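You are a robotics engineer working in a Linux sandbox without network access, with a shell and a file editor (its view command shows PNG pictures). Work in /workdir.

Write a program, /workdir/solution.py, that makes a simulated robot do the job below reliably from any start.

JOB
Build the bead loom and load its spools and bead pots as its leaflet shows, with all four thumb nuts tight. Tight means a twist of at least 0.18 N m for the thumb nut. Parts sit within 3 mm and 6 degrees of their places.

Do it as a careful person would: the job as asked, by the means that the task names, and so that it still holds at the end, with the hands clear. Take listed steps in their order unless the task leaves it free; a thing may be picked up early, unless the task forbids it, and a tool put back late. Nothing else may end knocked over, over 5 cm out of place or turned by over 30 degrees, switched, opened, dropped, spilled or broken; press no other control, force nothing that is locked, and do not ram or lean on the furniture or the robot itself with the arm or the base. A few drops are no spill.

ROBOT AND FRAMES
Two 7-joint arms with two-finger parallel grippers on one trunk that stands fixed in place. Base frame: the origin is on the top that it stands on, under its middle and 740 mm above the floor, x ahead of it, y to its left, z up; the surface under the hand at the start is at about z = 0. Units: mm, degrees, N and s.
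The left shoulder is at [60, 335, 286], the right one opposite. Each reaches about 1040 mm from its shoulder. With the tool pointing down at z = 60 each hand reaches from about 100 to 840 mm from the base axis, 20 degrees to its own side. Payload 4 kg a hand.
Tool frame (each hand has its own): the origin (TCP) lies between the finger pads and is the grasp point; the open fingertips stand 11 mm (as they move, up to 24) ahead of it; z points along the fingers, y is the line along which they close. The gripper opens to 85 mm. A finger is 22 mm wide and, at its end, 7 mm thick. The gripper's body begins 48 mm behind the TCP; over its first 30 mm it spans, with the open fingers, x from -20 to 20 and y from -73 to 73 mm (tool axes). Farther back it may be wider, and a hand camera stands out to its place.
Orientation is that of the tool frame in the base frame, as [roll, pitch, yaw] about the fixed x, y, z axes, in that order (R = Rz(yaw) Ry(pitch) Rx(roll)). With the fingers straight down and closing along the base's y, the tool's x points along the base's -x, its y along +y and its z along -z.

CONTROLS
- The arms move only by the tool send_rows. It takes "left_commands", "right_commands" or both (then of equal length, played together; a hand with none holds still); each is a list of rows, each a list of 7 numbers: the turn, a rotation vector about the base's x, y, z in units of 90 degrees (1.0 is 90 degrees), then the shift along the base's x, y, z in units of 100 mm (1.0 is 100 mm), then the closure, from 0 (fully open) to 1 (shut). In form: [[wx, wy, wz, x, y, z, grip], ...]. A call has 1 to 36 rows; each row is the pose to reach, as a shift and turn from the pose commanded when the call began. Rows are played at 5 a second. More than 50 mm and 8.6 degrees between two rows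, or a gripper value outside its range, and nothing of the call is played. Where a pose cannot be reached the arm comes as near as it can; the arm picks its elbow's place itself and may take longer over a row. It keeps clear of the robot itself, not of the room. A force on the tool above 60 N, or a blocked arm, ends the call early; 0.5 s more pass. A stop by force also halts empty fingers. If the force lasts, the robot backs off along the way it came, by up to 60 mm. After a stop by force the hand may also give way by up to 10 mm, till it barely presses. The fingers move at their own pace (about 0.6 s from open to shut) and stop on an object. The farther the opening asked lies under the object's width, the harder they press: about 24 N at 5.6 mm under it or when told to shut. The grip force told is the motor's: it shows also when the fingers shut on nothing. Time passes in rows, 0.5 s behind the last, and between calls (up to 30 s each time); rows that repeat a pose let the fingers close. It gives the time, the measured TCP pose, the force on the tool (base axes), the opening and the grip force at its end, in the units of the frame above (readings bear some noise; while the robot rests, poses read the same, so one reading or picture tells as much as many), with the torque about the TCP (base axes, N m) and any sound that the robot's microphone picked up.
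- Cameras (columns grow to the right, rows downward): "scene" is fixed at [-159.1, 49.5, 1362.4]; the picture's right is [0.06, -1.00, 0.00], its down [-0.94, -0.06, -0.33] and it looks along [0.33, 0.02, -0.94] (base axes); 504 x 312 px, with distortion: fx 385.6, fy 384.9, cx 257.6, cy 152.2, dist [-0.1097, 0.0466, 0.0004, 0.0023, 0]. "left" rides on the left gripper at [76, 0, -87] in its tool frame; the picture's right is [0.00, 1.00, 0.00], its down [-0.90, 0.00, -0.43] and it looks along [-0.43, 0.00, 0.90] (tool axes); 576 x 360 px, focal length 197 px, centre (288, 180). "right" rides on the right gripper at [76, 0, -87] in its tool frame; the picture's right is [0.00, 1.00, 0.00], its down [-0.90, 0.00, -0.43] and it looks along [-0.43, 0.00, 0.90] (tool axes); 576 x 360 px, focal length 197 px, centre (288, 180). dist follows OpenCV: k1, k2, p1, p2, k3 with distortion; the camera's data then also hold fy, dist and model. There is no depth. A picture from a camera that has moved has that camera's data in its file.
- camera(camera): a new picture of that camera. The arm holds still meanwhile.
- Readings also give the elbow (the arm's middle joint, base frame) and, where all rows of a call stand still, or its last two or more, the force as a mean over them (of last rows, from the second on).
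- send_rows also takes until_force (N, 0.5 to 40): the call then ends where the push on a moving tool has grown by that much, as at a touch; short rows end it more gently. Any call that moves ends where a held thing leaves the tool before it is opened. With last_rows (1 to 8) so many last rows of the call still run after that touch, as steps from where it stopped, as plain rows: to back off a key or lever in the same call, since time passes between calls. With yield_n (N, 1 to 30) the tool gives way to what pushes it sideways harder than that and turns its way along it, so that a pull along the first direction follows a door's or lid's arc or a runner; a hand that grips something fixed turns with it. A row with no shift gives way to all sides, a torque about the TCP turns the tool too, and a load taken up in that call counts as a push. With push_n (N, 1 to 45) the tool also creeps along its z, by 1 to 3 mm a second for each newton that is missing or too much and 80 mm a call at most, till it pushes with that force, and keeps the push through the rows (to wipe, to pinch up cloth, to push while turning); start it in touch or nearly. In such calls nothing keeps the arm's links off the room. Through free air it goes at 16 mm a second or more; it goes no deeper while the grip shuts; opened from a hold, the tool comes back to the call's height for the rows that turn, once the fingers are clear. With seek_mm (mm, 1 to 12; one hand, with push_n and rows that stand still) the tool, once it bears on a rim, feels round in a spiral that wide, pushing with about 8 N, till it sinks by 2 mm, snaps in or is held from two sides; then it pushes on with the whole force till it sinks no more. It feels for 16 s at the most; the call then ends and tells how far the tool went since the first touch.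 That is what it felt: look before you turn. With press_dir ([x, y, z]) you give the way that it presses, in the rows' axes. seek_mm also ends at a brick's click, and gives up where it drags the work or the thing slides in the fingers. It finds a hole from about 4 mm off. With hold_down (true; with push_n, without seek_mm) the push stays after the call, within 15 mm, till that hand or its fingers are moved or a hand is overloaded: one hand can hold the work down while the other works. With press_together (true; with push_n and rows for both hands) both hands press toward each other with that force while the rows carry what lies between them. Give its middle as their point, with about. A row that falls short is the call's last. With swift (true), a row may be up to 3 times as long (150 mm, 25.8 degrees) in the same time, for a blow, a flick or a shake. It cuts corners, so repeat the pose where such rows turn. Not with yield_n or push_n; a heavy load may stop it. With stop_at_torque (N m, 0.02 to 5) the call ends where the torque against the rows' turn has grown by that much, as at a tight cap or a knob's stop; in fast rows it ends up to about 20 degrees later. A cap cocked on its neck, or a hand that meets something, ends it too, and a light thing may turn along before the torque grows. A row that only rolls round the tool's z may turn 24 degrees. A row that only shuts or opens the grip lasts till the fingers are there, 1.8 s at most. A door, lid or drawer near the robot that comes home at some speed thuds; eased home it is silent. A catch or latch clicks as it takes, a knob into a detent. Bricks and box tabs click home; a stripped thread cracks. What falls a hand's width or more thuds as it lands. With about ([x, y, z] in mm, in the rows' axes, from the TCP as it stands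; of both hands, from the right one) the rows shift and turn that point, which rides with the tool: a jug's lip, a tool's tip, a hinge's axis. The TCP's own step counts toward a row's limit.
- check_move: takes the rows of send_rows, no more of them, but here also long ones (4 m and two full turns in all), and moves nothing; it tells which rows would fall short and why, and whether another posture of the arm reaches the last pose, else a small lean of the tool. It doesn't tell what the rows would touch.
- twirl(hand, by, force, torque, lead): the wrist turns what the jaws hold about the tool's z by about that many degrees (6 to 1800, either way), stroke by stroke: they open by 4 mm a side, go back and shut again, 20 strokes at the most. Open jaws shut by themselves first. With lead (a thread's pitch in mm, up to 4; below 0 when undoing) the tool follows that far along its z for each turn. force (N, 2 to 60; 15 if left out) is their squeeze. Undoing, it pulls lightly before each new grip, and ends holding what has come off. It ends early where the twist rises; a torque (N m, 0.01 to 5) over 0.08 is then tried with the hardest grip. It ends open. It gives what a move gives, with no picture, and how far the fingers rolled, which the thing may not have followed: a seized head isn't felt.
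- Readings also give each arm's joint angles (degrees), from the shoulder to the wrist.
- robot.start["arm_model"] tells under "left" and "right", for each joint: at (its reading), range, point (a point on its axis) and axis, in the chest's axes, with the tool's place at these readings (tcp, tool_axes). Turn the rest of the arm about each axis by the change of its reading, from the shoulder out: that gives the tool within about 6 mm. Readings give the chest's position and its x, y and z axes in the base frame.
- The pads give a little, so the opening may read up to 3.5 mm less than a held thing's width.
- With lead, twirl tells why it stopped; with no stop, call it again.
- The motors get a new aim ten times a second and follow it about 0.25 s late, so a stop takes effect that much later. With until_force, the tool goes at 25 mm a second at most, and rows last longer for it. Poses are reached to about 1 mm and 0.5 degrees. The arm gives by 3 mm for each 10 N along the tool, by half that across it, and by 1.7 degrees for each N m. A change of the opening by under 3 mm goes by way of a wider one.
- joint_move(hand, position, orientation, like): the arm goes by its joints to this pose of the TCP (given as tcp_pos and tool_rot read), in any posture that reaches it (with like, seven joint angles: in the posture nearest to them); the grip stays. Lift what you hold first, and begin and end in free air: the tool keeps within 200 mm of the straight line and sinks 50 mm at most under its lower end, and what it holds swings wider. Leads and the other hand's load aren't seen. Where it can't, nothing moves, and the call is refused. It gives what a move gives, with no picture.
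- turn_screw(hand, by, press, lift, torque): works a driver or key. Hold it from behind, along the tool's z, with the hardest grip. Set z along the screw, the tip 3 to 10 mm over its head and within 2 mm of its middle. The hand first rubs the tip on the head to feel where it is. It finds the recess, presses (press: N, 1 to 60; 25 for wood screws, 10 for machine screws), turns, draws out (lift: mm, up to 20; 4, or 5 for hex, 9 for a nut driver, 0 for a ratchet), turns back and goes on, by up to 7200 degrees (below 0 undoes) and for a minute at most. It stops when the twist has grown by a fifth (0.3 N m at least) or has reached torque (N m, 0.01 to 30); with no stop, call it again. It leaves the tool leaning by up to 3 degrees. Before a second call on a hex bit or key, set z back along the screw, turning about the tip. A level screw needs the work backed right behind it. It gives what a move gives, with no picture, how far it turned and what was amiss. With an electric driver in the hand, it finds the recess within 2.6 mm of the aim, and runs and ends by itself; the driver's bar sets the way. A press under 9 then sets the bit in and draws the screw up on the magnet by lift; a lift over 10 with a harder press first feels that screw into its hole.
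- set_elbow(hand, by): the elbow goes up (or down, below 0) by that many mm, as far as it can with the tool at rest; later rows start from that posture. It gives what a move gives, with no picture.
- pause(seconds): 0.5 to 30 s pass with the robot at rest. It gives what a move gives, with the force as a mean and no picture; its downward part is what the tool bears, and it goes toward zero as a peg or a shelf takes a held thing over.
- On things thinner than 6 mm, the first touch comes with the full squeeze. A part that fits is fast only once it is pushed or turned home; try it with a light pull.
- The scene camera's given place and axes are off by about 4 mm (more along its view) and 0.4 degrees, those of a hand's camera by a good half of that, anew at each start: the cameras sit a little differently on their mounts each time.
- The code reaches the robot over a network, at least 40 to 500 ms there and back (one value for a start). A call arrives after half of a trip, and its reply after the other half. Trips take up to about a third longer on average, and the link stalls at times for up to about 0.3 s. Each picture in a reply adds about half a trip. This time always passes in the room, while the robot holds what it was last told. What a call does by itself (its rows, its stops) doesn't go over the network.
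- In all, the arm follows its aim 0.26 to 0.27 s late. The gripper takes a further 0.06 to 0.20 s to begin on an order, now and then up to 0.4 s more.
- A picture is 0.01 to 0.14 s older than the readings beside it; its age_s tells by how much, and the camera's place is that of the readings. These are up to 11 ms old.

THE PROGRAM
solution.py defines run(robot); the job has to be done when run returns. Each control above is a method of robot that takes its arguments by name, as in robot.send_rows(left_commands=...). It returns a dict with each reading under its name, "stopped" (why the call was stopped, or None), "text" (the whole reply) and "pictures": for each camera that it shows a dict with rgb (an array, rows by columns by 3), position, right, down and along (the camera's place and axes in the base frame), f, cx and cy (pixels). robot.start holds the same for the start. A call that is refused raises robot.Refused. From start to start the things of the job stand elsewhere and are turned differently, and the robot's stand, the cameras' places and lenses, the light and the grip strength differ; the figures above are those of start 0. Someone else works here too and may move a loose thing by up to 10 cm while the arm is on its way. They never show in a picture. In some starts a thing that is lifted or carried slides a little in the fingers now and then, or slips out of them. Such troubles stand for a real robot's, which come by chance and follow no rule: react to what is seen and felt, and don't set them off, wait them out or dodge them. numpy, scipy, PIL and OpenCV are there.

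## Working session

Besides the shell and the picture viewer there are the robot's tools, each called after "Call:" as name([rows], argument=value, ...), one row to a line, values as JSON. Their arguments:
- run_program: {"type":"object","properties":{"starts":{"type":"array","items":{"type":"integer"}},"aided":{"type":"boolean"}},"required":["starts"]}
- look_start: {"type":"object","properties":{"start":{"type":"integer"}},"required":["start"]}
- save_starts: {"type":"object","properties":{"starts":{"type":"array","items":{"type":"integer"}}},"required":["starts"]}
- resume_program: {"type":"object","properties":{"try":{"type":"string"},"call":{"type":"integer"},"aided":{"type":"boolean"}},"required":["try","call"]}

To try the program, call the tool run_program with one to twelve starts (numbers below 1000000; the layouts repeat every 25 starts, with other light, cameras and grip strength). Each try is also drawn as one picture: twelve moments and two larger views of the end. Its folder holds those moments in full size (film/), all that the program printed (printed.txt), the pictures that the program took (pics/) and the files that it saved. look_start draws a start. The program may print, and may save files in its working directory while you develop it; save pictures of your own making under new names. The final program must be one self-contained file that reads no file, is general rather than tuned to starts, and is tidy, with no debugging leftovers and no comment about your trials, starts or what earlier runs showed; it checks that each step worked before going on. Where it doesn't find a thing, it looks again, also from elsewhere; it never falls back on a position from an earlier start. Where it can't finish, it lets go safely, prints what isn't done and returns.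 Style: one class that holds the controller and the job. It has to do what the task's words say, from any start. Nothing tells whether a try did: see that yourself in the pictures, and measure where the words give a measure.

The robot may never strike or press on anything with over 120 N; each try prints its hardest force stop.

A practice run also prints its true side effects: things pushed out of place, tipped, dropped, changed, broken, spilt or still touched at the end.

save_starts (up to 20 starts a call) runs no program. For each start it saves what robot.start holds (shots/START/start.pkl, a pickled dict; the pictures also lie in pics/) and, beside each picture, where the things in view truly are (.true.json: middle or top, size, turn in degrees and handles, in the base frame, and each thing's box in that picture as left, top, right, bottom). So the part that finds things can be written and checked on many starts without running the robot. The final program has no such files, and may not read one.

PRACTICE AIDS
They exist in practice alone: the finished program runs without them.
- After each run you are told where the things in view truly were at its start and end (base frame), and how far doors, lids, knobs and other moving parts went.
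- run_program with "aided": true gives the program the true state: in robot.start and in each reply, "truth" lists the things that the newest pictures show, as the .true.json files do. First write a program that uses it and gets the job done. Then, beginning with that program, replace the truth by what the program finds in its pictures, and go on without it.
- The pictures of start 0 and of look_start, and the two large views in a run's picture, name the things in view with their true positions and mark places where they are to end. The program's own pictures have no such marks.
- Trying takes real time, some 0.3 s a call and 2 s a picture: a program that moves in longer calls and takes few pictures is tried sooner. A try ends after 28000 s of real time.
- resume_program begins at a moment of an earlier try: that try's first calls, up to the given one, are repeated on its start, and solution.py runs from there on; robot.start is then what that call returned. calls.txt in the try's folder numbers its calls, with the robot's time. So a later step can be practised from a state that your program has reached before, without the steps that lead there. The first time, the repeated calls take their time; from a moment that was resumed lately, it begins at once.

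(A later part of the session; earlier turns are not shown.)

Call:
run_program(starts=[0,1,2,3,4,6,7,8,9,14], aided=true)

```text
start 0: the program ran to its end; ended at 2121 s after 829 calls; force stops 0; side effects: none; picture: runs/022_start0/film.png
truly, at the start (base frame, mm): loom base middle [359.0, 105.0, 47.0], turned -90.0 degrees; loom cheek middle [268.0, 359.0, 26.0], turned 88.0 degrees; loom cheek middle [201.0, 318.0, 26.0], turned 4.0 degrees; loom cheek middle [93.0, 85.0, 26.0], turned 160.0 degrees; loom cheek middle [205.0, -121.0, 26.0], turned -86.0 degrees; warp roller middle [376.0, 284.0, 12.0], turned -87.0 degrees; comb bar middle [357.0, 365.0, 10.0], turned 62.0 degrees; warp roller middle [329.0, -88.0, 12.0], turned -83.0 degrees; comb bar middle [310.0, -176.0, 10.0], turned -112.0 degrees; blue thread spool middle [495.0, -117.0, 18.0], turned -113.0 degrees; yellow thread spool middle [448.0, 330.0, 18.0], turned 166.0 degrees; red bead pot middle [442.0, -228.0, 16.0], turned -131.0 degrees; white bead pot middle [466.0, 233.0, 16.0], turned -120.0 degrees; teal bead pot middle [464.0, 94.0, 16.0], turned 86.0 degrees; thumb nut middle [219.0, -46.0, 12.0], turned 137.0 degrees; thumb nut middle [161.0, -134.0, 8.0], turned -142.0 degrees
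truly, at the end (base frame, mm): loom base middle [360.0, 104.0, 47.0], turned -92.0 degrees; loom cheek middle [390.0, 206.0, 44.0], turned 88.0 degrees; loom cheek middle [302.0, 4.0, 44.0], turned -92.0 degrees; loom cheek middle [310.0, 209.0, 44.0], turned 88.0 degrees; loom cheek middle [382.0, 1.0, 44.0], turned -92.0 degrees; warp roller middle [350.0, 226.0, 44.0], turned 88.0 degrees; comb bar middle [349.0, 182.0, 79.0], turned 88.0 degrees; spool pin middle [409.0, 75.0, 36.0], turned 122.0 degrees; warp roller middle [342.0, -17.0, 44.0], turned -92.0 degrees; comb bar middle [344.0, 28.0, 79.0], turned -92.0 degrees; spool pin middle [411.0, 131.0, 36.0], turned 66.0 degrees; blue thread spool middle [412.0, 131.0, 46.0], turned -70.0 degrees; yellow thread spool middle [410.0, 75.0, 46.0], turned 178.0 degrees; red bead pot middle [335.0, 146.0, 21.0], turned 62.0 degrees; white bead pot middle [335.0, 106.0, 21.0], turned -106.0 degrees; teal bead pot middle [332.0, 66.0, 21.0], turned 84.0 degrees
LEFT []
cpu 133 wall 2396 rss 437 {'SEARCH': 5, 'PICK FAILED': 4, 'SEEK': 2, 'TRUE SLIDE': 2}

start 1: the program ran to its end; ended at 1696 s after 642 calls; force stops 0; side effects: none; picture: runs/022_start1/film.png
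truly, at the start (base frame, mm): loom base middle [359.0, 205.0, 47.0], turned -90.0 degrees; loom cheek middle [212.0, 472.0, 26.0], turned 0.0 degrees; loom cheek middle [73.0, 149.0, 26.0], turned -2.0 degrees; loom cheek middle [186.0, -46.0, 26.0], turned -76.0 degrees; loom cheek middle [263.0, -13.0, 26.0], turned 27.0 degrees; warp roller middle [332.0, 385.0, 12.0], turned -84.0 degrees; comb bar middle [361.0, 468.0, 10.0], turned 38.0 degrees; spool pin middle [264.0, 307.0, 31.0], turned 76.0 degrees; warp roller middle [451.0, -69.0, 12.0], turned -33.0 degrees; comb bar middle [109.0, 23.0, 10.0], turned -25.0 degrees; spool pin middle [473.0, 121.0, 31.0], turned 56.0 degrees; blue thread spool middle [468.0, 24.0, 18.0], turned 75.0 degrees; yellow thread spool middle [467.0, 164.0, 18.0], turned -171.0 degrees; red bead pot middle [356.0, -53.0, 16.0], turned -178.0 degrees; white bead pot middle [473.0, 462.0, 16.0], turned -42.0 degrees; teal bead pot middle [485.0, 223.0, 16.0], turned 9.0 degrees
truly, at the end (base frame, mm): loom base middle [375.0, 223.0, 47.0], turned -99.0 degrees; loom cheek middle [416.0, 321.0, 44.0], turned 81.0 degrees; loom cheek middle [338.0, 333.0, 44.0], turned 81.0 degrees; loom cheek middle [386.0, 118.0, 44.0], turned -99.0 degrees; loom cheek middle [306.0, 131.0, 44.0], turned -99.0 degrees; warp roller middle [379.0, 346.0, 44.0], turned 81.0 degrees; comb bar middle [350.0, 148.0, 79.0], turned -99.0 degrees; spool pin middle [264.0, 307.0, 31.0], turned 76.0 degrees; warp roller middle [345.0, 104.0, 44.0], turned -99.0 degrees; comb bar middle [373.0, 303.0, 79.0], turned -99.0 degrees; spool pin middle [473.0, 121.0, 31.0], turned 56.0 degrees; blue thread spool middle [468.0, 24.0, 18.0], turned 75.0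 degrees; yellow thread spool middle [467.0, 164.0, 18.0], turned -171.0 degrees; red bead pot middle [356.0, -53.0, 16.0], turned -178.0 degrees; white bead pot middle [473.0, 462.0, 16.0], turned -42.0 degrees; teal bead pot middle [485.0, 223.0, 16.0], turned 9.0 degrees
LEFT ['a red pot is not in its place', 'a white pot is not in its place', 'a teal pot is not in its place', 'a pin is not in its place', 'a pin is not in its place', 'a blue spool is not in its place', 'a yellow spool is not in its place', 'a thumb nut is not tight']
cpu 120 wall 2104 rss 422 {'DROPPED': 1, 'TRAVEL FAILED': 3, 'SEARCH': 2, 'PICK FAILED': 3, 'STAGE': 1}

start 2: the program ran to its end; ended at 1757 s after 780 calls; force stops 0; side effects: none; picture: runs/022_start2/film.png
truly, at the start (base frame, mm): loom base middle [359.0, 505.0, 47.0], turned -90.0 degrees; loom cheek middle [223.0, 706.0, 26.0], turned 83.0 degrees; loom cheek middle [119.0, 763.0, 26.0], turned -175.0 degrees; loom cheek middle [275.0, 205.0, 26.0], turned 166.0 degrees; loom cheek middle [119.0, 572.0, 26.0], turned 143.0 degrees; warp roller middle [356.0, 691.0, 12.0], turned -90.0 degrees; comb bar middle [347.0, 785.0, 10.0], turned 81.0 degrees; spool pin middle [192.0, 786.0, 31.0], turned -50.0 degrees; warp roller middle [234.0, 285.0, 12.0], turned -100.0 degrees; comb bar middle [418.0, 278.0, 10.0], turned -22.0 degrees; spool pin middle [261.0, 458.0, 31.0], turned -108.0 degrees; blue thread spool middle [407.0, 162.0, 18.0], turned 115.0 degrees; yellow thread spool middle [475.0, 640.0, 18.0], turned 116.0 degrees; red bead pot middle [473.0, 505.0, 16.0], turned -130.0 degrees; white bead pot middle [481.0, 243.0, 16.0], turned -56.0 degrees; teal bead pot middle [582.0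, 761.0, 16.0], turned 79.0 degrees
truly, at the end (base frame, mm): loom base middle [356.0, 508.0, 47.0], turned -91.0 degrees; loom cheek middle [381.0, 405.0, 44.0], turned -91.0 degrees; loom cheek middle [383.0, 610.0, 44.0], turned 89.0 degrees; loom cheek middle [300.0, 407.0, 44.0], turned -91.0 degrees; loom cheek middle [303.0, 611.0, 44.0], turned 89.0 degrees; warp roller middle [345.0, 629.0, 44.0], turned -91.0 degrees; comb bar middle [344.0, 586.0, 79.0], turned 89.0 degrees; spool pin middle [406.0, 479.0, 36.0], turned -172.0 degrees; warp roller middle [342.0, 386.0, 44.0], turned -91.0 degrees; comb bar middle [341.0, 431.0, 79.0], turned 89.0 degrees; spool pin middle [406.0, 535.0, 36.0], turned -108.0 degrees; blue thread spool middle [406.0, 536.0, 46.0], turned -141.0 degrees; yellow thread spool middle [405.0, 479.0, 46.0], turned 85.0 degrees; red bead pot middle [330.0, 549.0, 21.0], turned -74.0 degrees; white bead pot middle [329.0, 508.0, 21.0], turned -58.0 degrees; teal bead pot middle [329.0, 468.0, 21.0], turned -102.0 degrees
LEFT []
cpu 117 wall 2112 rss 385 {'SEARCH': 7, 'STAGE': 2, 'DROPPED': 1, 'INSERT FAILED': 1, 'TRUE SLIDE': 2}

start 3: the program ran to its end; ended at 1771 s after 797 calls; force stops 0; side effects: none; picture: runs/022_start3/film.png
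truly, at the start (base frame, mm): loom base middle [359.0, 155.0, 47.0], turned -90.0 degrees; loom cheek middle [100.0, 162.0, 26.0], turned -92.0 degrees; loom cheek middle [436.0, 444.0, 26.0], turned -156.0 degrees; loom cheek middle [156.0, 91.0, 26.0], turned -134.0 degrees; loom cheek middle [64.0, 75.0, 26.0], turned 177.0 degrees; warp roller middle [358.0, 391.0, 12.0], turned 9.0 degrees; comb bar middle [264.0, 103.0, 10.0], turned -178.0 degrees; warp roller middle [224.0, -99.0, 12.0], turned -97.0 degrees; comb bar middle [433.0, -77.0, 10.0], turned -25.0 degrees; spool pin middle [168.0, -29.0, 31.0], turned -74.0 degrees; blue thread spool middle [359.0, -100.0, 18.0], turned -48.0 degrees; yellow thread spool middle [463.0, 290.0, 18.0], turned -102.0 degrees; red bead pot middle [256.0, -36.0, 16.0], turned 117.0 degrees; white bead pot middle [451.0, 389.0, 16.0], turned 177.0 degrees; teal bead pot middle [462.0, 225.0, 16.0], turned -60.0 degrees; thumb nut middle [246.0, 366.0, 8.0], turned -95.0 degrees
truly, at the end (base frame, mm): loom base middle [360.0, 157.0, 47.0], turned -91.0 degrees; loom cheek middle [388.0, 258.0, 44.0], turned 89.0 degrees; loom cheek middle [309.0, 260.0, 44.0], turned 89.0 degrees; loom cheek middle [304.0, 56.0, 44.0], turned -92.0 degrees; loom cheek middle [384.0, 54.0, 44.0], turned -91.0 degrees; warp roller middle [343.0, 35.0, 44.0], turned -91.0 degrees; comb bar middle [348.0, 235.0, 79.0], turned -91.0 degrees; spool pin middle [410.0, 128.0, 36.0], turned -136.0 degrees; warp roller middle [349.0, 278.0, 44.0], turned 89.0 degrees; comb bar middle [344.0, 78.0, 79.0], turned -91.0 degrees; spool pin middle [411.0, 184.0, 36.0], turned 15.0 degrees; blue thread spool middle [411.0, 183.0, 46.0],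 turned 10.0 degrees; yellow thread spool middle [411.0, 127.0, 46.0], turned -88.0 degrees; red bead pot middle [335.0, 198.0, 21.0], turned 146.0 degrees; white bead pot middle [335.0, 157.0, 21.0], turned 176.0 degrees; teal bead pot middle [334.0, 117.0, 21.0], turned -16.0 degrees
LEFT []
cpu 96 wall 2132 rss 394 {'STAGE': 2, 'SEARCH': 3, 'PICK FAILED': 1}

start 4: the program ran to its end; ended at 1092 s after 624 calls; force stops 0; side effects: none; picture: runs/022_start4/film.png
truly, at the start (base frame, mm): loom base middle [364.0, 107.0, 47.0], turned -91.0 degrees; loom cheek middle [83.0, 233.0, 26.0], turned -85.0 degrees; loom cheek middle [284.0, 379.0, 26.0], turned -94.0 degrees; loom cheek middle [296.0, -161.0, 26.0], turned 48.0 degrees; loom cheek middle [122.0, 95.0, 26.0], turned 55.0 degrees; warp roller middle [331.0, 298.0, 12.0], turned -103.0 degrees; comb bar middle [414.0, 385.0, 10.0], turned -84.0 degrees; spool pin middle [142.0, 230.0, 31.0], turned -168.0 degrees; warp roller middle [372.0, -72.0, 12.0], turned -88.0 degrees; comb bar middle [427.0, -231.0, 10.0], turned 158.0 degrees; spool pin middle [464.0, -89.0, 31.0], turned 101.0 degrees; blue thread spool middle [362.0, -165.0, 18.0], turned 167.0 degrees; yellow thread spool middle [207.0, 324.0, 18.0], turned 53.0 degrees; red bead pot middle [471.0, 35.0, 16.0], turned -75.0 degrees; white bead pot middle [472.0, 213.0, 16.0], turned -95.0 degrees; teal bead pot middle [469.0, 148.0, 16.0], turned -94.0 degrees
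truly, at the end (base frame, mm): loom base middle [364.0, 107.0, 47.0], turned -91.0 degrees; loom cheek middle [391.0, 208.0, 44.0], turned 88.0 degrees; loom cheek middle [239.0, -151.0, 8.0], turned -75.0 degrees; loom cheek middle [311.0, 209.0, 44.0], turned 89.0 degrees; loom cheek middle [388.0, 4.0, 44.0], turned -91.0 degrees; warp roller middle [331.0, 298.0, 12.0], turned -103.0 degrees; comb bar middle [414.0, 385.0, 10.0], turned -84.0 degrees; spool pin middle [142.0, 230.0, 31.0], turned -168.0 degrees; warp roller middle [372.0, -72.0, 12.0], turned -88.0 degrees; comb bar middle [427.0, -231.0, 10.0], turned 158.0 degrees; spool pin middle [464.0, -89.0, 31.0], turned 101.0 degrees; blue thread spool middle [362.0, -165.0, 18.0], turned 167.0 degrees; yellow thread spool middle [207.0, 324.0, 18.0], turned 53.0 degrees; red bead pot middle [471.0, 35.0, 16.0], turned -75.0 degrees; white bead pot middle [472.0, 213.0, 16.0], turned -95.0 degrees; teal bead pot middle [469.0, 148.0, 16.0], turned -94.0 degrees
LEFT ['a cheek is not in its place', 'a roller is not in its place', 'a roller is not in its place', 'a comb is not in its place', 'a comb is not in its place', 'a nut is not in its place', 'a nut is not in its place', 'a nut is not in its place', 'a nut is not in its place', 'a red pot is not in its place', 'a white pot is not in its place', 'a teal pot is not in its place', 'a pin is not in its place', 'a pin is not in its place', 'a blue spool is not in its place', 'a yellow spool is not in its place']
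cpu 119 wall 1136 rss 414 {'TRAVEL FAILED': 7, 'DROPPED': 2, 'SEARCH': 21, 'PICK FAILED': 1, 'TRUE SLIDE': 2, 'STAGE': 17}

start 6: the program ran to its end; ended at 1671 s after 710 calls; force stops 0; side effects: none; picture: runs/022_start6/film.png
truly, at the start (base frame, mm): loom base middle [343.0, 404.0, 47.0], turned -89.0 degrees; loom cheek middle [306.0, 671.0, 26.0], turned 107.0 degrees; loom cheek middle [226.0, 211.0, 26.0], turned 110.0 degrees; loom cheek middle [308.0, 193.0, 26.0], turned -12.0 degrees; warp roller middle [302.0, 597.0, 12.0], turned -84.0 degrees; comb bar middle [189.0, 661.0, 10.0], turned 94.0 degrees; spool pin middle [524.0, 672.0, 31.0], turned 25.0 degrees; warp roller middle [132.0, 91.0, 12.0], turned 63.0 degrees; comb bar middle [341.0, 130.0, 10.0], turned -81.0 degrees; spool pin middle [454.0, 68.0, 31.0], turned 84.0 degrees; blue thread spool middle [454.0, 214.0, 18.0], turned 51.0 degrees; yellow thread spool middle [483.0, 575.0, 18.0], turned -67.0 degrees; red bead pot middle [465.0, 349.0, 16.0], turned -116.0 degrees; white bead pot middle [390.0, 206.0, 16.0], turned -99.0 degrees; teal bead pot middle [452.0, 459.0, 16.0], turned -79.0 degrees; thumb nut middle [171.0, 352.0, 8.0], turned 80.0 degrees
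truly, at the end (base frame, mm): loom base middle [345.0, 406.0, 47.0], turned -91.0 degrees; loom cheek middle [292.0, 509.0, 44.0], turned 89.0 degrees; loom cheek middle [371.0, 508.0, 44.0], turned 89.0 degrees; loom cheek middle [290.0, 304.0, 44.0], turned -91.0 degrees; loom cheek middle [369.0, 304.0, 44.0], turned -91.0 degrees; warp roller middle [332.0, 527.0, 44.0], turned -91.0 degrees; comb bar middle [330.0, 328.0, 79.0], turned 89.0 degrees; spool pin middle [394.0, 378.0, 36.0], turned -52.0 degrees; warp roller middle [330.0, 284.0, 44.0], turned 89.0 degrees; comb bar middle [332.0, 484.0, 79.0], turned -91.0 degrees; spool pin middle [395.0, 433.0, 36.0], turned 145.0 degrees; blue thread spool middle [395.0, 434.0, 46.0], turned 64.0 degrees; yellow thread spool middle [394.0, 377.0, 46.0], turned -113.0 degrees; red bead pot middle [320.0, 447.0, 21.0], turned -72.0 degrees; white bead pot middle [319.0, 407.0, 21.0], turned -99.0 degrees; thumb nut middle [372.0, 484.0, 90.0], turned 10.0 degrees
LEFT []
cpu 94 wall 1978 rss 372 {'DROPPED': 2, 'SEARCH': 3, 'PICK FAILED': 2, 'SEEK': 1}

start 7: the program ran to its end; ended at 2370 s after 1102 calls; force stops 0; side effects: none; picture: runs/022_start7/film.png
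truly, at the start (base frame, mm): loom base middle [311.0, 360.0, 47.0], turned -90.0 degrees; loom cheek middle [-13.0, 573.0, 26.0], turned 96.0 degrees; loom cheek middle [208.0, 592.0, 26.0], turned -108.0 degrees; loom cheek middle [144.0, 566.0, 26.0], turned -80.0 degrees; loom cheek middle [140.0, 50.0, 26.0], turned 149.0 degrees; warp roller middle [380.0, 551.0, 12.0], turned -81.0 degrees; comb bar middle [273.0, 610.0, 10.0], turned -3.0 degrees; warp roller middle [65.0, 169.0, 12.0], turned -109.0 degrees; comb bar middle [423.0, 153.0, 10.0], turned 14.0 degrees; spool pin middle [214.0, 223.0, 13.0], turned 97.0 degrees; blue thread spool middle [344.0, 85.0, 18.0], turned 17.0 degrees; yellow thread spool middle [418.0, 480.0, 18.0], turned -157.0 degrees; red bead pot middle [387.0, 25.0, 16.0], turned 109.0 degrees; white bead pot middle [168.0, 163.0, 16.0], turned 84.0 degrees; teal bead pot middle [433.0, 415.0, 16.0], turned -100.0 degrees; thumb nut middle [120.0, 237.0, 8.0], turned 144.0 degrees
truly, at the end (base frame, mm): loom base middle [308.0, 361.0, 47.0], turned -90.0 degrees; loom cheek middle [334.0, 464.0, 44.0], turned 90.0 degrees; loom cheek middle [255.0, 464.0, 44.0], turned 90.0 degrees; comb bar middle [294.0, 439.0, 79.0], turned 90.0 degrees; spool pin middle [226.0, 471.0, 7.0], turned -175.0 degrees; warp roller middle [294.0, 483.0, 44.0], turned -90.0 degrees; spool pin middle [230.0, 119.0, 7.0], turned 103.0 degrees; blue thread spool middle [344.0, 85.0, 18.0], turned 17.0 degrees; yellow thread spool middle [418.0, 480.0, 18.0], turned -157.0 degrees; red bead pot middle [282.0, 401.0, 21.0], turned -116.0 degrees; white bead pot middle [283.0, 361.0, 21.0], turned 98.0 degrees; teal bead pot middle [282.0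, 321.0, 21.0], turned -56.0 degrees; thumb nut middle [254.0, 439.0, 90.0], turned 21.0 degrees; thumb nut middle [334.0, 439.0, 90.0], turned 126.0 degrees
LEFT ['a pin is not in its place', 'a pin is not in its place', 'a blue spool is not in its place', 'a yellow spool is not in its place']
cpu 207 wall 2620 rss 457 {'TRUE SLIDE': 2, 'DROPPED': 3, 'TRAVEL FAILED': 2, 'SEARCH': 22, 'PICK FAILED': 2, 'STAGE': 16}

start 8: the program ran to its end; ended at 1751 s after 753 calls; force stops 0; side effects: none; picture: runs/022_start8/film.png
truly, at the start (base frame, mm): loom base middle [294.0, 108.0, 47.0], turned -87.0 degrees; loom cheek middle [186.0, 390.0, 26.0], turned 166.0 degrees; loom cheek middle [48.0, 221.0, 26.0], turned -31.0 degrees; loom cheek middle [10.0, -141.0, 26.0], turned 156.0 degrees; loom cheek middle [167.0, -183.0, 26.0], turned 76.0 degrees; warp roller middle [290.0, 300.0, 12.0], turned -90.0 degrees; comb bar middle [340.0, 383.0, 10.0], turned -102.0 degrees; spool pin middle [91.0, 117.0, 31.0], turned -28.0 degrees; warp roller middle [220.0, -108.0, 12.0], turned -90.0 degrees; comb bar middle [415.0, -197.0, 10.0], turned -103.0 degrees; spool pin middle [253.0, -204.0, 31.0], turned -32.0 degrees; blue thread spool middle [414.0, -112.0, 18.0], turned 119.0 degrees; yellow thread spool middle [405.0, 272.0, 18.0], turned 25.0 degrees; red bead pot middle [406.0, 157.0, 16.0], turned 81.0 degrees; white bead pot middle [481.0, 378.0, 16.0], turned 147.0 degrees; teal bead pot middle [426.0, 6.0, 16.0], turned -34.0 degrees
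truly, at the end (base frame, mm): loom base middle [296.0, 112.0, 47.0], turned -89.0 degrees; loom cheek middle [242.0, 214.0, 44.0], turned 90.0 degrees; loom cheek middle [323.0, 10.0, 44.0], turned -89.0 degrees; loom cheek middle [243.0, 10.0, 44.0], turned -90.0 degrees; loom cheek middle [321.0, 214.0, 44.0], turned 90.0 degrees; warp roller middle [281.0, 233.0, 44.0], turned -89.0 degrees; comb bar middle [282.0, 190.0, 79.0], turned -90.0 degrees; spool pin middle [347.0, 85.0, 36.0], turned 63.0 degrees; warp roller middle [285.0, -9.0, 44.0], turned -89.0 degrees; comb bar middle [284.0, 34.0, 79.0], turned -90.0 degrees; spool pin middle [346.0, 141.0, 36.0], turned -32.0 degrees; blue thread spool middle [346.0, 140.0, 46.0], turned 90.0 degrees; yellow thread spool middle [347.0, 86.0, 46.0], turned 10.0 degrees; red bead pot middle [270.0, 151.0, 21.0], turned 111.0 degrees; white bead pot middle [270.0, 113.0, 21.0], turned 101.0 degrees; teal bead pot middle [270.0, 72.0, 21.0], turned -64.0 degrees
LEFT []
cpu 105 wall 2208 rss 421 {'DROPPED': 1, 'SEARCH': 1, 'PICK FAILED': 1, 'SEEK': 1}

start 9: the program ran to its end; ended at 1807 s after 682 calls; force stops 0; side effects: none; picture: runs/022_start9/film.png
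truly, at the start (base frame, mm): loom base middle [359.0, 405.0, 47.0], turned -90.0 degrees; loom cheek middle [28.0, 551.0, 26.0], turned 109.0 degrees; loom cheek middle [413.0, 602.0, 26.0], turned 168.0 degrees; loom cheek middle [483.0, 205.0, 26.0], turned -70.0 degrees; loom cheek middle [275.0, 134.0, 26.0], turned 58.0 degrees; warp roller middle [207.0, 633.0, 12.0], turned -3.0 degrees; comb bar middle [367.0, 652.0, 10.0], turned -85.0 degrees; spool pin middle [283.0, 223.0, 31.0], turned 81.0 degrees; warp roller middle [528.0, 91.0, 12.0], turned -65.0 degrees; comb bar middle [386.0, 199.0, 10.0], turned -116.0 degrees; blue thread spool middle [467.0, 337.0, 18.0], turned -72.0 degrees; yellow thread spool middle [477.0, 514.0, 18.0], turned 34.0 degrees; red bead pot middle [473.0, 442.0, 16.0], turned 5.0 degrees; white bead pot middle [338.0, 706.0, 16.0], turned 48.0 degrees; teal bead pot middle [266.0, 665.0, 16.0], turned 12.0 degrees; thumb nut middle [313.0, 607.0, 8.0], turned 167.0 degrees
truly, at the end (base frame, mm): loom base middle [358.0, 407.0, 47.0], turned -92.0 degrees; loom cheek middle [307.0, 511.0, 44.0], turned 89.0 degrees; loom cheek middle [387.0, 509.0, 44.0], turned 88.0 degrees; loom cheek middle [380.0, 304.0, 44.0], turned -92.0 degrees; loom cheek middle [300.0, 307.0, 44.0], turned -92.0 degrees; warp roller middle [341.0, 286.0, 44.0], turned -92.0 degrees; comb bar middle [342.0, 330.0, 79.0], turned -92.0 degrees; spool pin middle [409.0, 434.0, 36.0], turned 94.0 degrees; warp roller middle [349.0, 529.0, 44.0], turned -92.0 degrees; comb bar middle [347.0, 485.0, 79.0], turned -92.0 degrees; spool pin middle [407.0, 378.0, 36.0], turned 83.0 degrees; blue thread spool middle [409.0, 434.0, 46.0], turned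 -13.0 degrees; yellow thread spool middle [407.0, 377.0, 46.0], turned 31.0 degrees; red bead pot middle [334.0, 449.0, 21.0], turned 63.0 degrees; white bead pot middle [331.0, 408.0, 21.0], turned 31.0 degrees; teal bead pot middle [331.0, 368.0, 21.0], turned -65.0 degrees
LEFT []
cpu 129 wall 2123 rss 429 {'SEARCH': 1, 'PICK FAILED': 1}

start 14: the program ran to its end; ended at 1940 s after 756 calls; force stops 0; side effects: none; picture: runs/022_start14/film.png
truly, at the start (base frame, mm): loom base middle [348.0, 108.0, 47.0], turned -92.0 degrees; loom cheek middle [202.0, 308.0, 26.0], turned -73.0 degrees; loom cheek middle [261.0, 360.0, 26.0], turned 84.0 degrees; loom cheek middle [258.0, -157.0, 26.0], turned -162.0 degrees; loom cheek middle [85.0, -63.0, 26.0], turned -130.0 degrees; warp roller middle [371.0, 295.0, 12.0], turned -88.0 degrees; comb bar middle [349.0, 376.0, 10.0], turned -66.0 degrees; spool pin middle [158.0, 353.0, 31.0], turned -14.0 degrees; warp roller middle [387.0, -87.0, 12.0], turned 77.0 degrees; comb bar middle [476.0, -195.0, 10.0], turned 11.0 degrees; spool pin middle [139.0, 48.0, 31.0], turned -39.0 degrees; blue thread spool middle [270.0, -95.0, 18.0], turned -92.0 degrees; yellow thread spool middle [446.0, 371.0, 18.0], turned 125.0 degrees; red bead pot middle [423.0, -159.0, 16.0], turned -96.0 degrees; white bead pot middle [459.0, 100.0, 16.0], turned 125.0 degrees; teal bead pot middle [119.0, 153.0, 16.0], turned -29.0 degrees
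truly, at the end (base frame, mm): loom base middle [347.0, 108.0, 47.0], turned -93.0 degrees; loom cheek middle [288.0, 8.0, 44.0], turned -92.0 degrees; loom cheek middle [298.0, 212.0, 44.0], turned 87.0 degrees; loom cheek middle [367.0, 4.0, 44.0], turned -93.0 degrees; loom cheek middle [377.0, 208.0, 44.0], turned 87.0 degrees; warp roller middle [339.0, 229.0, 44.0], turned -93.0 degrees; comb bar middle [337.0, 186.0, 79.0], turned -93.0 degrees; spool pin middle [396.0, 77.0, 36.0], turned -2.0 degrees; warp roller middle [328.0, -13.0, 44.0], turned 87.0 degrees; comb bar middle [329.0, 30.0, 79.0], turned 87.0 degrees; spool pin middle [397.0, 133.0, 36.0], turned -87.0 degrees; blue thread spool middle [397.0, 133.0, 46.0], turned -94.0 degrees; yellow thread spool middle [396.0, 76.0, 46.0], turned 54.0 degrees; red bead pot middle [322.0, 150.0, 21.0], turned -99.0 degrees; white bead pot middle [321.0, 110.0, 21.0], turned 153.0 degrees; teal bead pot middle [320.0, 69.0, 21.0], turned -62.0 degrees
LEFT []
cpu 122 wall 2289 rss 406 {'SEARCH': 5, 'PICK FAILED': 3, 'STAGE': 2, 'SEEK': 1}
```

```bash
cd /workdir; sort -k2 -n /tmp/mem.log | tail -1; grep -v "seen seat_part" runs/022_start1/trace.txt | cut -c1-230 | tail -48
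```

```text
01:00:25 3197 13.99
1010   TRAVEL FAILED right [25.0, -5.0, -1.0, 95.0, -0.0, 55.0, -9.0] [71.0, 66.0, 0.0, 30.0, -30.0, 87.0, -84.0]  way True
1010   PICK FAILED
1010 PLAN nut[132.0, 370.0, 8.0]t0 left c13=g1+6+6 t45/45 gap43 seat[-78.0, 26.0] 4s w1309
1049   base True [1.7, -1.3] 0.45
1080   roll left 225.0 153.0 stopped in row 11 (left hand): the arm was blocked (upper arm on something outside); the c [386.6, 282.3, 115.8] [-36.0, 37.0, -66.0, 123.0, 48.0, 50.0, 56.0] F [-0.9, -2.1, -6.5] T 0.0 gap 25.4
1086   twirl 205 205.0 2  to [386.6, 283.4, 115.5] [6.0, 20.0, -4.0, 125.0, 4.0, 34.0, 102.0] from q7 -40.0
1101   twirl 205 205.0 2  to [387.1, 283.2, 116.2] [9.0, 20.0, 1.0, 125.0, 1.0, 35.0, 105.0] from q7 -34.0
1116   twirl 205 205.0 2  to [387.5, 283.7, 115.8] [5.0, 20.0, -4.0, 124.0, 4.0, 35.0, 102.0] from q7 -40.0
1131   twirl 205 205.0 2  to [387.1, 284.0, 115.9] [8.0, 20.0, -0.0, 125.0, 1.0, 35.0, 106.0] from q7 -35.0
1146   twirl 205 205.0 2  to [387.5, 283.2, 115.8] [8.0, 20.0, -0.0, 124.0, 1.0, 35.0, 106.0] from q7 -35.0
1161   twirl 205 205.0 2  to [387.2, 283.8, 116.1] [7.0, 20.0, -1.0, 124.0, 1.0, 35.0, 106.0] from q7 -35.0
1176   twirl 205 205.0 2  to [387.8, 285.1, 116.2] [6.0, 20.0, -1.0, 124.0, 1.0, 35.0, 106.0] from q7 -35.0
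1193   twirl 205 205.0 2  to [387.3, 284.3, 116.1] [7.0, 20.0, -2.0, 124.0, 1.0, 35.0, 106.0] from q7 -35.0
1209   twirl 205 205.0 2  to [387.8, 285.0, 116.0] [7.0, 20.0, -1.0, 124.0, 1.0, 35.0, 106.0] from q7 -35.0
1226   twirl 205 194.0 3 the twist at the wrist rose to the torqu to [387.2, 282.6, 115.5] [40.0, 23.0, 42.0, 126.0, -25.0, 39.0, 73.0] from q7 -34.0
1249   twirl 205 11.0 2 the twist at the wrist rose to the torqu to [386.8, 282.7, 115.0] [62.0, 46.0, 85.0, 126.0, -54.0, 62.0, -26.0] from q7 -35.0
1265   tight 2203.2
1265 PLAN nut[180.0, 262.0, 12.0]t90 right c18=g0+3+3 t0/33 gap43 STAGE 4s w1632
1325   SEARCH [259.0, -28.0] 28 views 78-80 gone [] new [] moved []
1325 PLAN nut[260.0, -30.0, 10.0]t53 right c4=g0+2+2 t23/30 gap43 seat[-78.0, -54.0] 0s w1684
1337   seen pick_up 81 0.86=0.87x0.96 n56 [1.6, -0.2] -0.2
1353   base True [-0.1, 1.4] 0.09
1393   roll left 225.0 132.0 stopped in row 11 (left hand): the arm was blocked (upper arm on something outside); the c [308.9, 284.8, 116.0] [-43.0, 32.0, -73.0, 136.0, 48.0, 45.0, 30.0] F [-1.3, 0.2, 2.6] T 0.01 gap 25.4
1400   twirl 205 205.0 2  to [308.4, 286.0, 116.1] [-17.0, 15.0, -33.0, 137.0, 18.0, 31.0, 84.0] from q7 -98.0
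1415   twirl 205 205.0 2  to [308.8, 286.4, 115.8] [11.0, 12.0, 0.0, 138.0, 2.0, 29.0, 102.0] from q7 -44.0
1432   twirl 205 205.0 2  to [308.3, 286.8, 116.7] [13.0, 12.0, 2.0, 138.0, 2.0, 30.0, 102.0] from q7 -42.0
1449   twirl 205 205.0 2  to [309.1, 286.8, 115.8] [13.0, 12.0, 3.0, 138.0, 1.0, 29.0, 103.0] from q7 -39.0
1466   twirl 205 205.0 2  to [308.8, 288.0, 115.6] [16.0, 12.0, 7.0, 138.0, -1.0, 29.0, 106.0] from q7 -34.0
1484   twirl 205 205.0 2  to [309.5, 288.4, 116.6] [15.0, 12.0, 6.0, 138.0, -1.0, 29.0, 106.0] from q7 -35.0
1500   twirl 205 205.0 2  to [308.7, 288.4, 117.1] [13.0, 12.0, 3.0, 138.0, -0.0, 29.0, 105.0] from q7 -38.0
1516   twirl 205 205.0 2  to [309.3, 288.8, 116.4] [14.0, 12.0, 5.0, 138.0, -1.0, 29.0, 106.0] from q7 -36.0
1534   twirl 205 205.0 2  to [309.5, 289.9, 116.8] [11.0, 12.0, 2.0, 138.0, 1.0, 28.0, 104.0] from q7 -42.0
1550   twirl 205 205.0 2  to [310.3, 290.4, 116.8] [12.0, 12.0, 4.0, 138.0, -0.0, 29.0, 106.0] from q7 -39.0
1568   twirl 205 59.0 2 the twist at the wrist rose to the torqu to [306.6, 283.3, 115.4] [72.0, 31.0, 84.0, 139.0, -45.0, 46.0, -6.0] from q7 -32.0
1585   twirl 205 205.0 3  to [309.7, 288.8, 117.0] [3.0, 12.0, -7.0, 137.0, 3.0, 29.0, 102.0] from q7 -30.0
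1612   twirl 205 70.0 2 the grip shut on nothing to [307.8, 288.0, 113.7] [54.0, 17.0, 56.0, 140.0, -28.0, 33.0, 24.0] from q7 -41.0
1637   twirl 205 0.0 0 the jaws are shut, and hold nothing to [305.9, 283.4, 115.8] [72.0, 34.0, 88.0, 140.0, -48.0, 49.0, -40.0] from q7 -40.0
1641   twirl 205 0.0 0 the jaws are shut, and hold nothing to [306.0, 283.5, 115.8] [72.0, 34.0, 88.0, 140.0, -48.0, 49.0, -40.0] from q7 -40.0
1645   twirl 205 0.0 0 the jaws are shut, and hold nothing to [305.9, 283.4, 115.7] [72.0, 34.0, 88.0, 140.0, -48.0, 49.0, -40.0] from q7 -40.0
1649   twirl 205 0.0 0 the jaws are shut, and hold nothing to [305.9, 283.4, 115.7] [72.0, 34.0, 88.0, 140.0, -48.0, 49.0, -40.0] from q7 -40.0
1654   twirl 205 0.0 0 the jaws are shut, and hold nothing to [305.9, 283.4, 115.7] [72.0, 34.0, 88.0, 140.0, -48.0, 49.0, -40.0] from q7 -40.0
1658   twirl 205 0.0 0 the jaws are shut, and hold nothing to [305.9, 283.3, 115.8] [72.0, 34.0, 88.0, 140.0, -48.0, 49.0, -40.0] from q7 -40.0
1662   twirl 205 0.0 0 the jaws are shut, and hold nothing to [306.8, 283.9, 115.7] [72.0, 34.0, 88.0, 140.0, -48.0, 49.0, -39.0] from q7 -40.0
1667   twirl 205 0.0 0 the jaws are shut, and hold nothing to [305.9, 283.2, 115.5] [72.0, 34.0, 88.0, 140.0, -48.0, 49.0, -40.0] from q7 -40.0
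1672   twirl 205 0.0 0 the jaws are shut, and hold nothing to [305.9, 283.1, 115.5] [72.0, 34.0, 88.0, 140.0, -48.0, 49.0, -40.0] from q7 -39.0
1676   twirl 205 0.0 0 the jaws are shut, and hold nothing to [305.9, 283.2, 115.4] [72.0, 34.0, 88.0, 140.0, -48.0, 49.0, -40.0] from q7 -40.0
1688   NOT TIGHT 2515.9
1696 LEFT ['a red pot is not in its place', 'a white pot is not in its place', 'a teal pot is not in its place', 'a pin is not in its place', 'a pin is not in its place', 'a blue spool is not in its place', 'a yellow spool is not 
```

```bash
cd /workdir && grep -v "seen seat_part" runs/022_start4/trace.txt | cut -c1-230 | head -40
```

```text
58   TRAVEL FAILED left [-2.0, -25.0, -0.0, 60.0, -2.0, 60.0, -149.0] [93.0, 1.0, 0.0, 136.0, -35.0, 47.0, -68.0]  way False
124 kit True [510. 410.] 24 {} ['left', 'right'] cpu 36 wall 216
124 PLAN cheek[296.0, -161.0, 26.0]t0 left c3=g1+0+2 t0/0 gap33 seat[-102.0, -54.0] 14s w286
192 PLAN cheek[122.0, 96.0, 26.0]t0 right c4=g1+1+2 t15/15 gap33 seat[102.0, 26.0] 4s w347
250 PLAN cheek[284.0, 378.0, 26.0]t0 right c4=g2+1+1 t15/15 gap33 seat[-102.0, 26.0] 2s w417
279   TRAVEL FAILED right [72.0, 56.0, 3.0, 39.0, -7.0, 71.0, -162.0] [62.0, 68.0, 0.0, 16.0, 7.0, 109.0, 29.0]  way True
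279   TRAVEL FAILED right [72.0, 56.0, 3.0, 39.0, -7.0, 71.0, -162.0] [62.0, 68.0, 0.0, 16.0, 7.0, 109.0, 29.0]  way True
279   TRAVEL FAILED right [72.0, 56.0, 3.0, 39.0, -7.0, 71.0, -162.0] [62.0, 68.0, 0.0, 16.0, 7.0, 109.0, 29.0]  way True
279   TRAVEL FAILED right [72.0, 56.0, 3.0, 39.0, -7.0, 71.0, -162.0] [62.0, 68.0, 0.0, 16.0, 7.0, 109.0, 29.0]  way True
284   TRAVEL FAILED right [39.0, 23.0, -1.0, 101.0, -18.0, 54.0, -90.0] [27.0, 7.0, 0.0, 130.0, -19.0, 50.0, -59.0] stopped (right hand): the held thing left the tool; the commanded pose is now th way True
284   DROPPED cheek at [350.0, 12.0, 198.0] had gap 16.1 in set_down
303   SEARCH [345.0, 12.0] 58 views 31-36 gone [] new [] moved ['red pot[472.0, 35.0, 15.0]t0>red pot[473.0, 36.0, 16.0]t0']
335   SEARCH [410.0, 20.0] 29 views 37-43 gone [] new [] moved []
351   SEARCH [370.0, 141.0] 29 views 44-48 gone [] new ['cheek[369.0, 140.0, 44.0]t0 0.63'] moved []
351 PLAN cheek[369.0, 140.0, 44.0]t0 right c4=g3+0+1 t0/0 gap33 seat[102.0, -54.0] 4s w527
380   DROPPED cheek at [373.0, 135.0, 176.0] had gap 16.2 in pick_up
381   TRAVEL FAILED right [56.0, 40.0, 0.0, 73.0, -0.0, 67.0, 54.0] [52.0, 43.0, 0.0, 68.0, 0.0, 69.0, 38.0] stopped (right hand): the held thing left the tool; the commanded pose is now th way True
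404   SEARCH [375.0, 131.0] 58 views 50-54 gone [] new ['cheek[352.0, 143.0, 26.0]t89 0.63'] moved ['red pot[473.0, 36.0, 16.0]t0>red pot[472.0, 35.0, 16.0]t0']
404   PICK FAILED
404 PLAN cheek[83.0, 233.0, 26.0]t0 left c8=g2+3+3 t30/30 gap33 seat[-102.0, 26.0] 2s w573
444   TRUE SLIDE 56 [-0.5, -0.4, -6.9]
446   TRUE SLIDE 57 [-0.6, -0.1, -6.7]
454   slide insert the force on the tool changed  miss [0.3, -0.6, 9.9] F [-0.3, 1.9, 2.7] gap 16.0
455   slide insert the force on the tool changed  miss [-0.1, 0.0, 8.9] F [0.7, 3.1, 0.4] gap 16.0
460 PLAN cheek[352.0, 143.0, 26.0]t89 left c26=g5+3+0 t1/0 gap82 STAGE 1s w629
491   slide set_down the force on the tool changed  miss [-0.9, -1.2, 1.8] F [-0.1, 0.0, 1.2] gap 71.1
501   SEARCH [241.0, -154.0] 30 views 61-63 gone [] new [] moved []
501 PLAN cheek[239.0, -152.0, 8.0]t89 left c31=g4+1+0 t1/0 gap85 STAGE 0s w667
527   slide set_down the force on the tool changed  miss [-0.1, 0.1, 1.7] F [0.1, -0.4, 1.2] gap 70.7
537   SEARCH [241.0, -153.0] 29 views 66-68 gone [] new [] moved []
537 PLAN cheek[240.0, -151.0, 8.0]t89 left c39=g4+1+0 t1/0 gap85 STAGE 0s w699
564   slide set_down the force on the tool changed  miss [-0.1, -1.0, 1.3] F [0.0, 0.0, 0.3] gap 70.5
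574   SEARCH [241.0, -154.0] 30 views 71-73 gone [] new [] moved []
574 PLAN cheek[239.0, -152.0, 8.0]t89 left c47=g4+1+0 t1/0 gap85 STAGE 1s w728
611   SEARCH [241.0, -153.0] 29 views 76-78 gone [] new [] moved []
611 PLAN cheek[239.0, -151.0, 9.0]t89 left c55=g4+1+0 t1/0 gap85 STAGE 1s w753
636   slide set_down the force on the tool changed  miss [-0.4, 0.8, 2.0] F [-0.4, 0.2, 1.1] gap 71.0
646   SEARCH [241.0, -153.0] 29 views 81-83 gone [] new [] moved []
646 PLAN cheek[240.0, -150.0, 8.0]t89 left c63=g4+1+0 t1/0 gap85 STAGE 1s w782
672   slide set_down the force on the tool changed  miss [-0.7, -0.5, 2.3] F [-0.1, -0.6, 1.2] gap 70.7
```

```bash
cd /workdir && grep -v -E "seen seat_part|  roll|twirl" runs/022_start7/trace.txt | cut -c1-200 | head -64; grep -h tight runs/022*/trace.txt | grep -v LEFT | awk '{printf "%s ", $NF}'
```

```text
130 kit True [460. 660.] 25 {} ['left', 'right'] cpu 53 wall 312
130 PLAN cheek[140.0, 50.0, 26.0]t0 right c3=g2+0+1 t0/0 gap33 seat[102.0, 26.0] 6s w332
204 PLAN cheek[-13.0, 572.0, 26.0]t0 left c4=g2+1+1 t0/0 gap33 seat[-102.0, 26.0] 6s w413
260 PLAN cheek[144.0, 566.0, 26.0]t0 left c5=g3+0+2 t0/0 gap33 seat[-102.0, -54.0] 7s w481
306 PLAN cheek[208.0, 592.0, 26.0]t0 left c6=g2+1+3 t15/15 gap33 seat[102.0, -54.0] 3s w531
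349 PLAN roller[380.0, 550.0, 12.0]t0 left c0=g0+0+0 t0/0 gap37 seat[122.0, -14.0] 0s w575
385 PLAN roller[65.0, 169.0, 12.0]t0 left c8=g2+5+1 t15/0 gap37 seat[-122.0, -14.0] 9s w618
433 PLAN comb[423.0, 153.0, 10.0]t0 left c0=g0+0+0 t0/0 gap37 seat[78.0, -14.0] 1s w657
469 PLAN comb[273.0, 609.0, 9.0]t0 left c1=g0+1+0 t0/0 gap37 seat[-78.0, -14.0] 0s w691
499   TRUE SLIDE 52 [-0.4, -0.2, -2.6]
501   TRUE SLIDE 53 [-0.4, -0.2, -2.7]
509   slide insert the force on the tool changed  miss [0.1, -0.1, 5.6] F [0.2, 0.4, -0.7] gap 20.1
510   slide insert the force on the tool changed  miss [0.0, 0.0, 4.6] F [0.7, -0.1, 1.0] gap 20.1
514 PLAN nut[345.0, 152.0, 8.0]t0 left c0=g0+0+0 t0/0 gap43 seat[78.0, 26.0] 1s w732
687   tight 2172.0
687 PLAN nut[173.0, 113.0, 8.0]t0 right c1=g0+1+1 t0/0 gap43 seat[78.0, -54.0] 1s w983
718   base True [-0.4, -1.2] -0.25
868   tight 2173.0
868 PLAN nut[120.0, 237.0, 8.0]t0 right c2=g0+1+1 t15/15 gap43 seat[-78.0, -54.0] 1s w1248
900   base True [-1.6, -0.4] 0.15
1051   tight 2173.0
1051 PLAN nut[210.0, 507.0, 8.0]t0 left c6=g2+3+1 t15/15 gap43 seat[-78.0, 26.0] 2s w1487
1294   tight 2121.6
1294 PLAN teal pot[433.0, 415.0, 15.0]t0 left c3=g1+1+1 t15/15 gap45 seat[40.0, -26.0] 4s w1779
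1320   DROPPED teal pot at [426.0, 416.0, 184.0] had gap 28.3 in pick_up
1321   TRAVEL FAILED left [-20.0, 11.0, 1.0, 123.0, -16.0, 35.0, 48.0] [18.0, 25.0, 0.0, 107.0, 28.0, 59.0, 55.0] stopped (left hand): the held thing left the tool; the commanded pose is now the way T
1342   base True [0.0, 2.2] 0.17
1342   SEARCH [380.0, 418.0] 35 views 76-81 gone [] new [] moved []
1353   SEARCH [402.0, 353.0] 29 views 82-85 gone [] new ['teal pot[402.0, 354.0, 16.0]t90 0.61'] moved []
1353   PICK FAILED
1353 PLAN white pot[168.0, 162.0, 15.0]t0 left c2=g1+1+1 t15/15 gap45 seat[0.0, -26.0] 3s w1833
1398 PLAN red pot[387.0, 25.0, 16.0]t0 right c4=g1+1+2 t15/15 gap45 seat[-40.0, -26.0] 2s w1876
1450 PLAN teal pot[402.0, 354.0, 16.0]t90 left c22=g3+1+1 t0/2 gap59 STAGE 3s w1923
1489   slide set_down the force on the tool changed  miss [1.3, 0.3, 3.4] F [-0.2, 0.3, 0.7] gap 31.1
1502   SEARCH [252.0, 118.0] 28 views 96-98 gone [] new [] moved []
1502 PLAN teal pot[252.0, 119.0, 15.0]t92 left c27=g1+0+0 t2/2 gap45 STAGE 2s w1961
1531   slide set_down the force on the tool changed  miss [0.2, 0.3, 2.0] F [0.7, -0.2, 0.2] gap 27.7
1543   SEARCH [250.0, 120.0] 28 views 101-103 gone [] new [] moved ['teal pot[251.0, 120.0, 15.0]t88>teal pot[252.0, 120.0, 15.0]t90']
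1543 PLAN teal pot[252.0, 120.0, 15.0]t90 left c35=g1+0+0 t0/2 gap45 STAGE 2s w1995
1564   slide rise the held thing left the tool;  miss [0.0, -1.3, -0.4] F [-0.2, -0.4, 0.2] gap 0.1
1564   DROPPED teal pot at [245.0, 111.0, 163.0] had gap 27.8 in pick_up
1575   SEARCH [246.0, 113.0] 62 views 105-108 gone [] new ['teal pot[208.0, 79.0, 15.0]t0 0.60'] moved ['pin[213.0, 225.0, 11.0]t78>pin[213.0, 227.0, 11.0]t79']
1575   PICK FAILED
1575 PLAN teal pot[208.0, 79.0, 15.0]t0 right c3=g2+1+1 t0/0 gap45 seat[40.0, -26.0] 2s w2021
1594   seen pick_up 109 0.36=0.58x0.38 n75 [-0.1, 0.4] 0.0
1623 PLAN pin[-11.0, 388.0, 31.0]t0 left c6=g0+3+3 t30/30 gap23 seat[-28.0, 50.0] 1s w2056
1659   TRAVEL FAILED left [-22.0, 22.0, 0.0, 101.0, 3.0, 82.0, 5.0] [-7.0, 31.0, 0.0, 97.0, 4.0, 81.0, 6.0] stopped (left hand): the held thing left the tool; the commanded pose is now the way True
1659   DROPPED pin at [323.0, 455.0, 223.0] had gap 6.1 in seat_part
1689   SEARCH [323.0, 456.0] 57 views 114-120 gone [] new [] moved []
1712   SEARCH [389.0, 367.0] 29 views 121-124 gone [] new [] moved []
1729   SEARCH [390.0, 489.0] 28 views 125-128 gone [] new [] moved []
1766   SEARCH [230.0, 473.0] 28 views 129-136 gone [] new ['pin[227.0, 471.0, 7.0]t99 0.49'] moved []
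1766 PLAN pin[213.0, 227.0, 11.0]t79 right c26=g4+2+1 t11/7 gap33 STAGE 3s w2187
1823   SEARCH [229.0, 118.0] 30 views 139-141 gone [] new [] moved ['pin[230.0, 119.0, 6.0]t97>pin[232.0, 119.0, 6.0]t98']
1823 PLAN pin[232.0, 119.0, 6.0]t98 right c32=g3+1+0 t7/8 gap33 STAGE 2s w2235
1871   SEARCH [229.0, 118.0] 30 views 144-146 gone [] new [] moved []
1871 PLAN pin[230.0, 120.0, 7.0]t98 right c39=g3+0+0 t7/8 gap33 STAGE 2s w2274
1899   slide set_down the force on the tool changed  miss [0.6, 0.3, 1.4] F [0.6, -0.8, 0.2] gap 15.5
1910   SEARCH [229.0, 120.0] 29 views 149-151 gone [] new [] moved []
1910 PLAN pin[231.0, 119.0, 6.0]t99 right c48=g3+1+0 t6/8 gap33 STAGE 2s w2307
1960   SEARCH [227.0, 123.0] 29 views 154-156 gone [] new [] moved []
1960 PLAN pin[230.0, 119.0, 6.0]t98 right c56=g3+1+0 t7/8 gap33 STAGE 2s w2342
1996   slide set_down the force on the tool changed  miss [-0.3, -0.2, 1.3] F [-0.2, -0.9, 0.2] gap 15.7
2008   SEARCH [229.0, 118.0] 30 views 159-161 gone [] new [] moved []
2196.0 2200.0 2206.0 2195.0 2206.0 2200.0 2203.2 2207.0 2207.0 2163.8 2207.0 2205.0 2207.0 2196.0 2828.0 2206.0 2206.0 2176.0 2213.0 2207.0 2184.0 2186.0 2212.0 2172.0 2173.0 2173.0 2121.6 2195.0 2259.0 2160.5 2164.4 2197.0 2149.0 2174.0 2159.0 
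```

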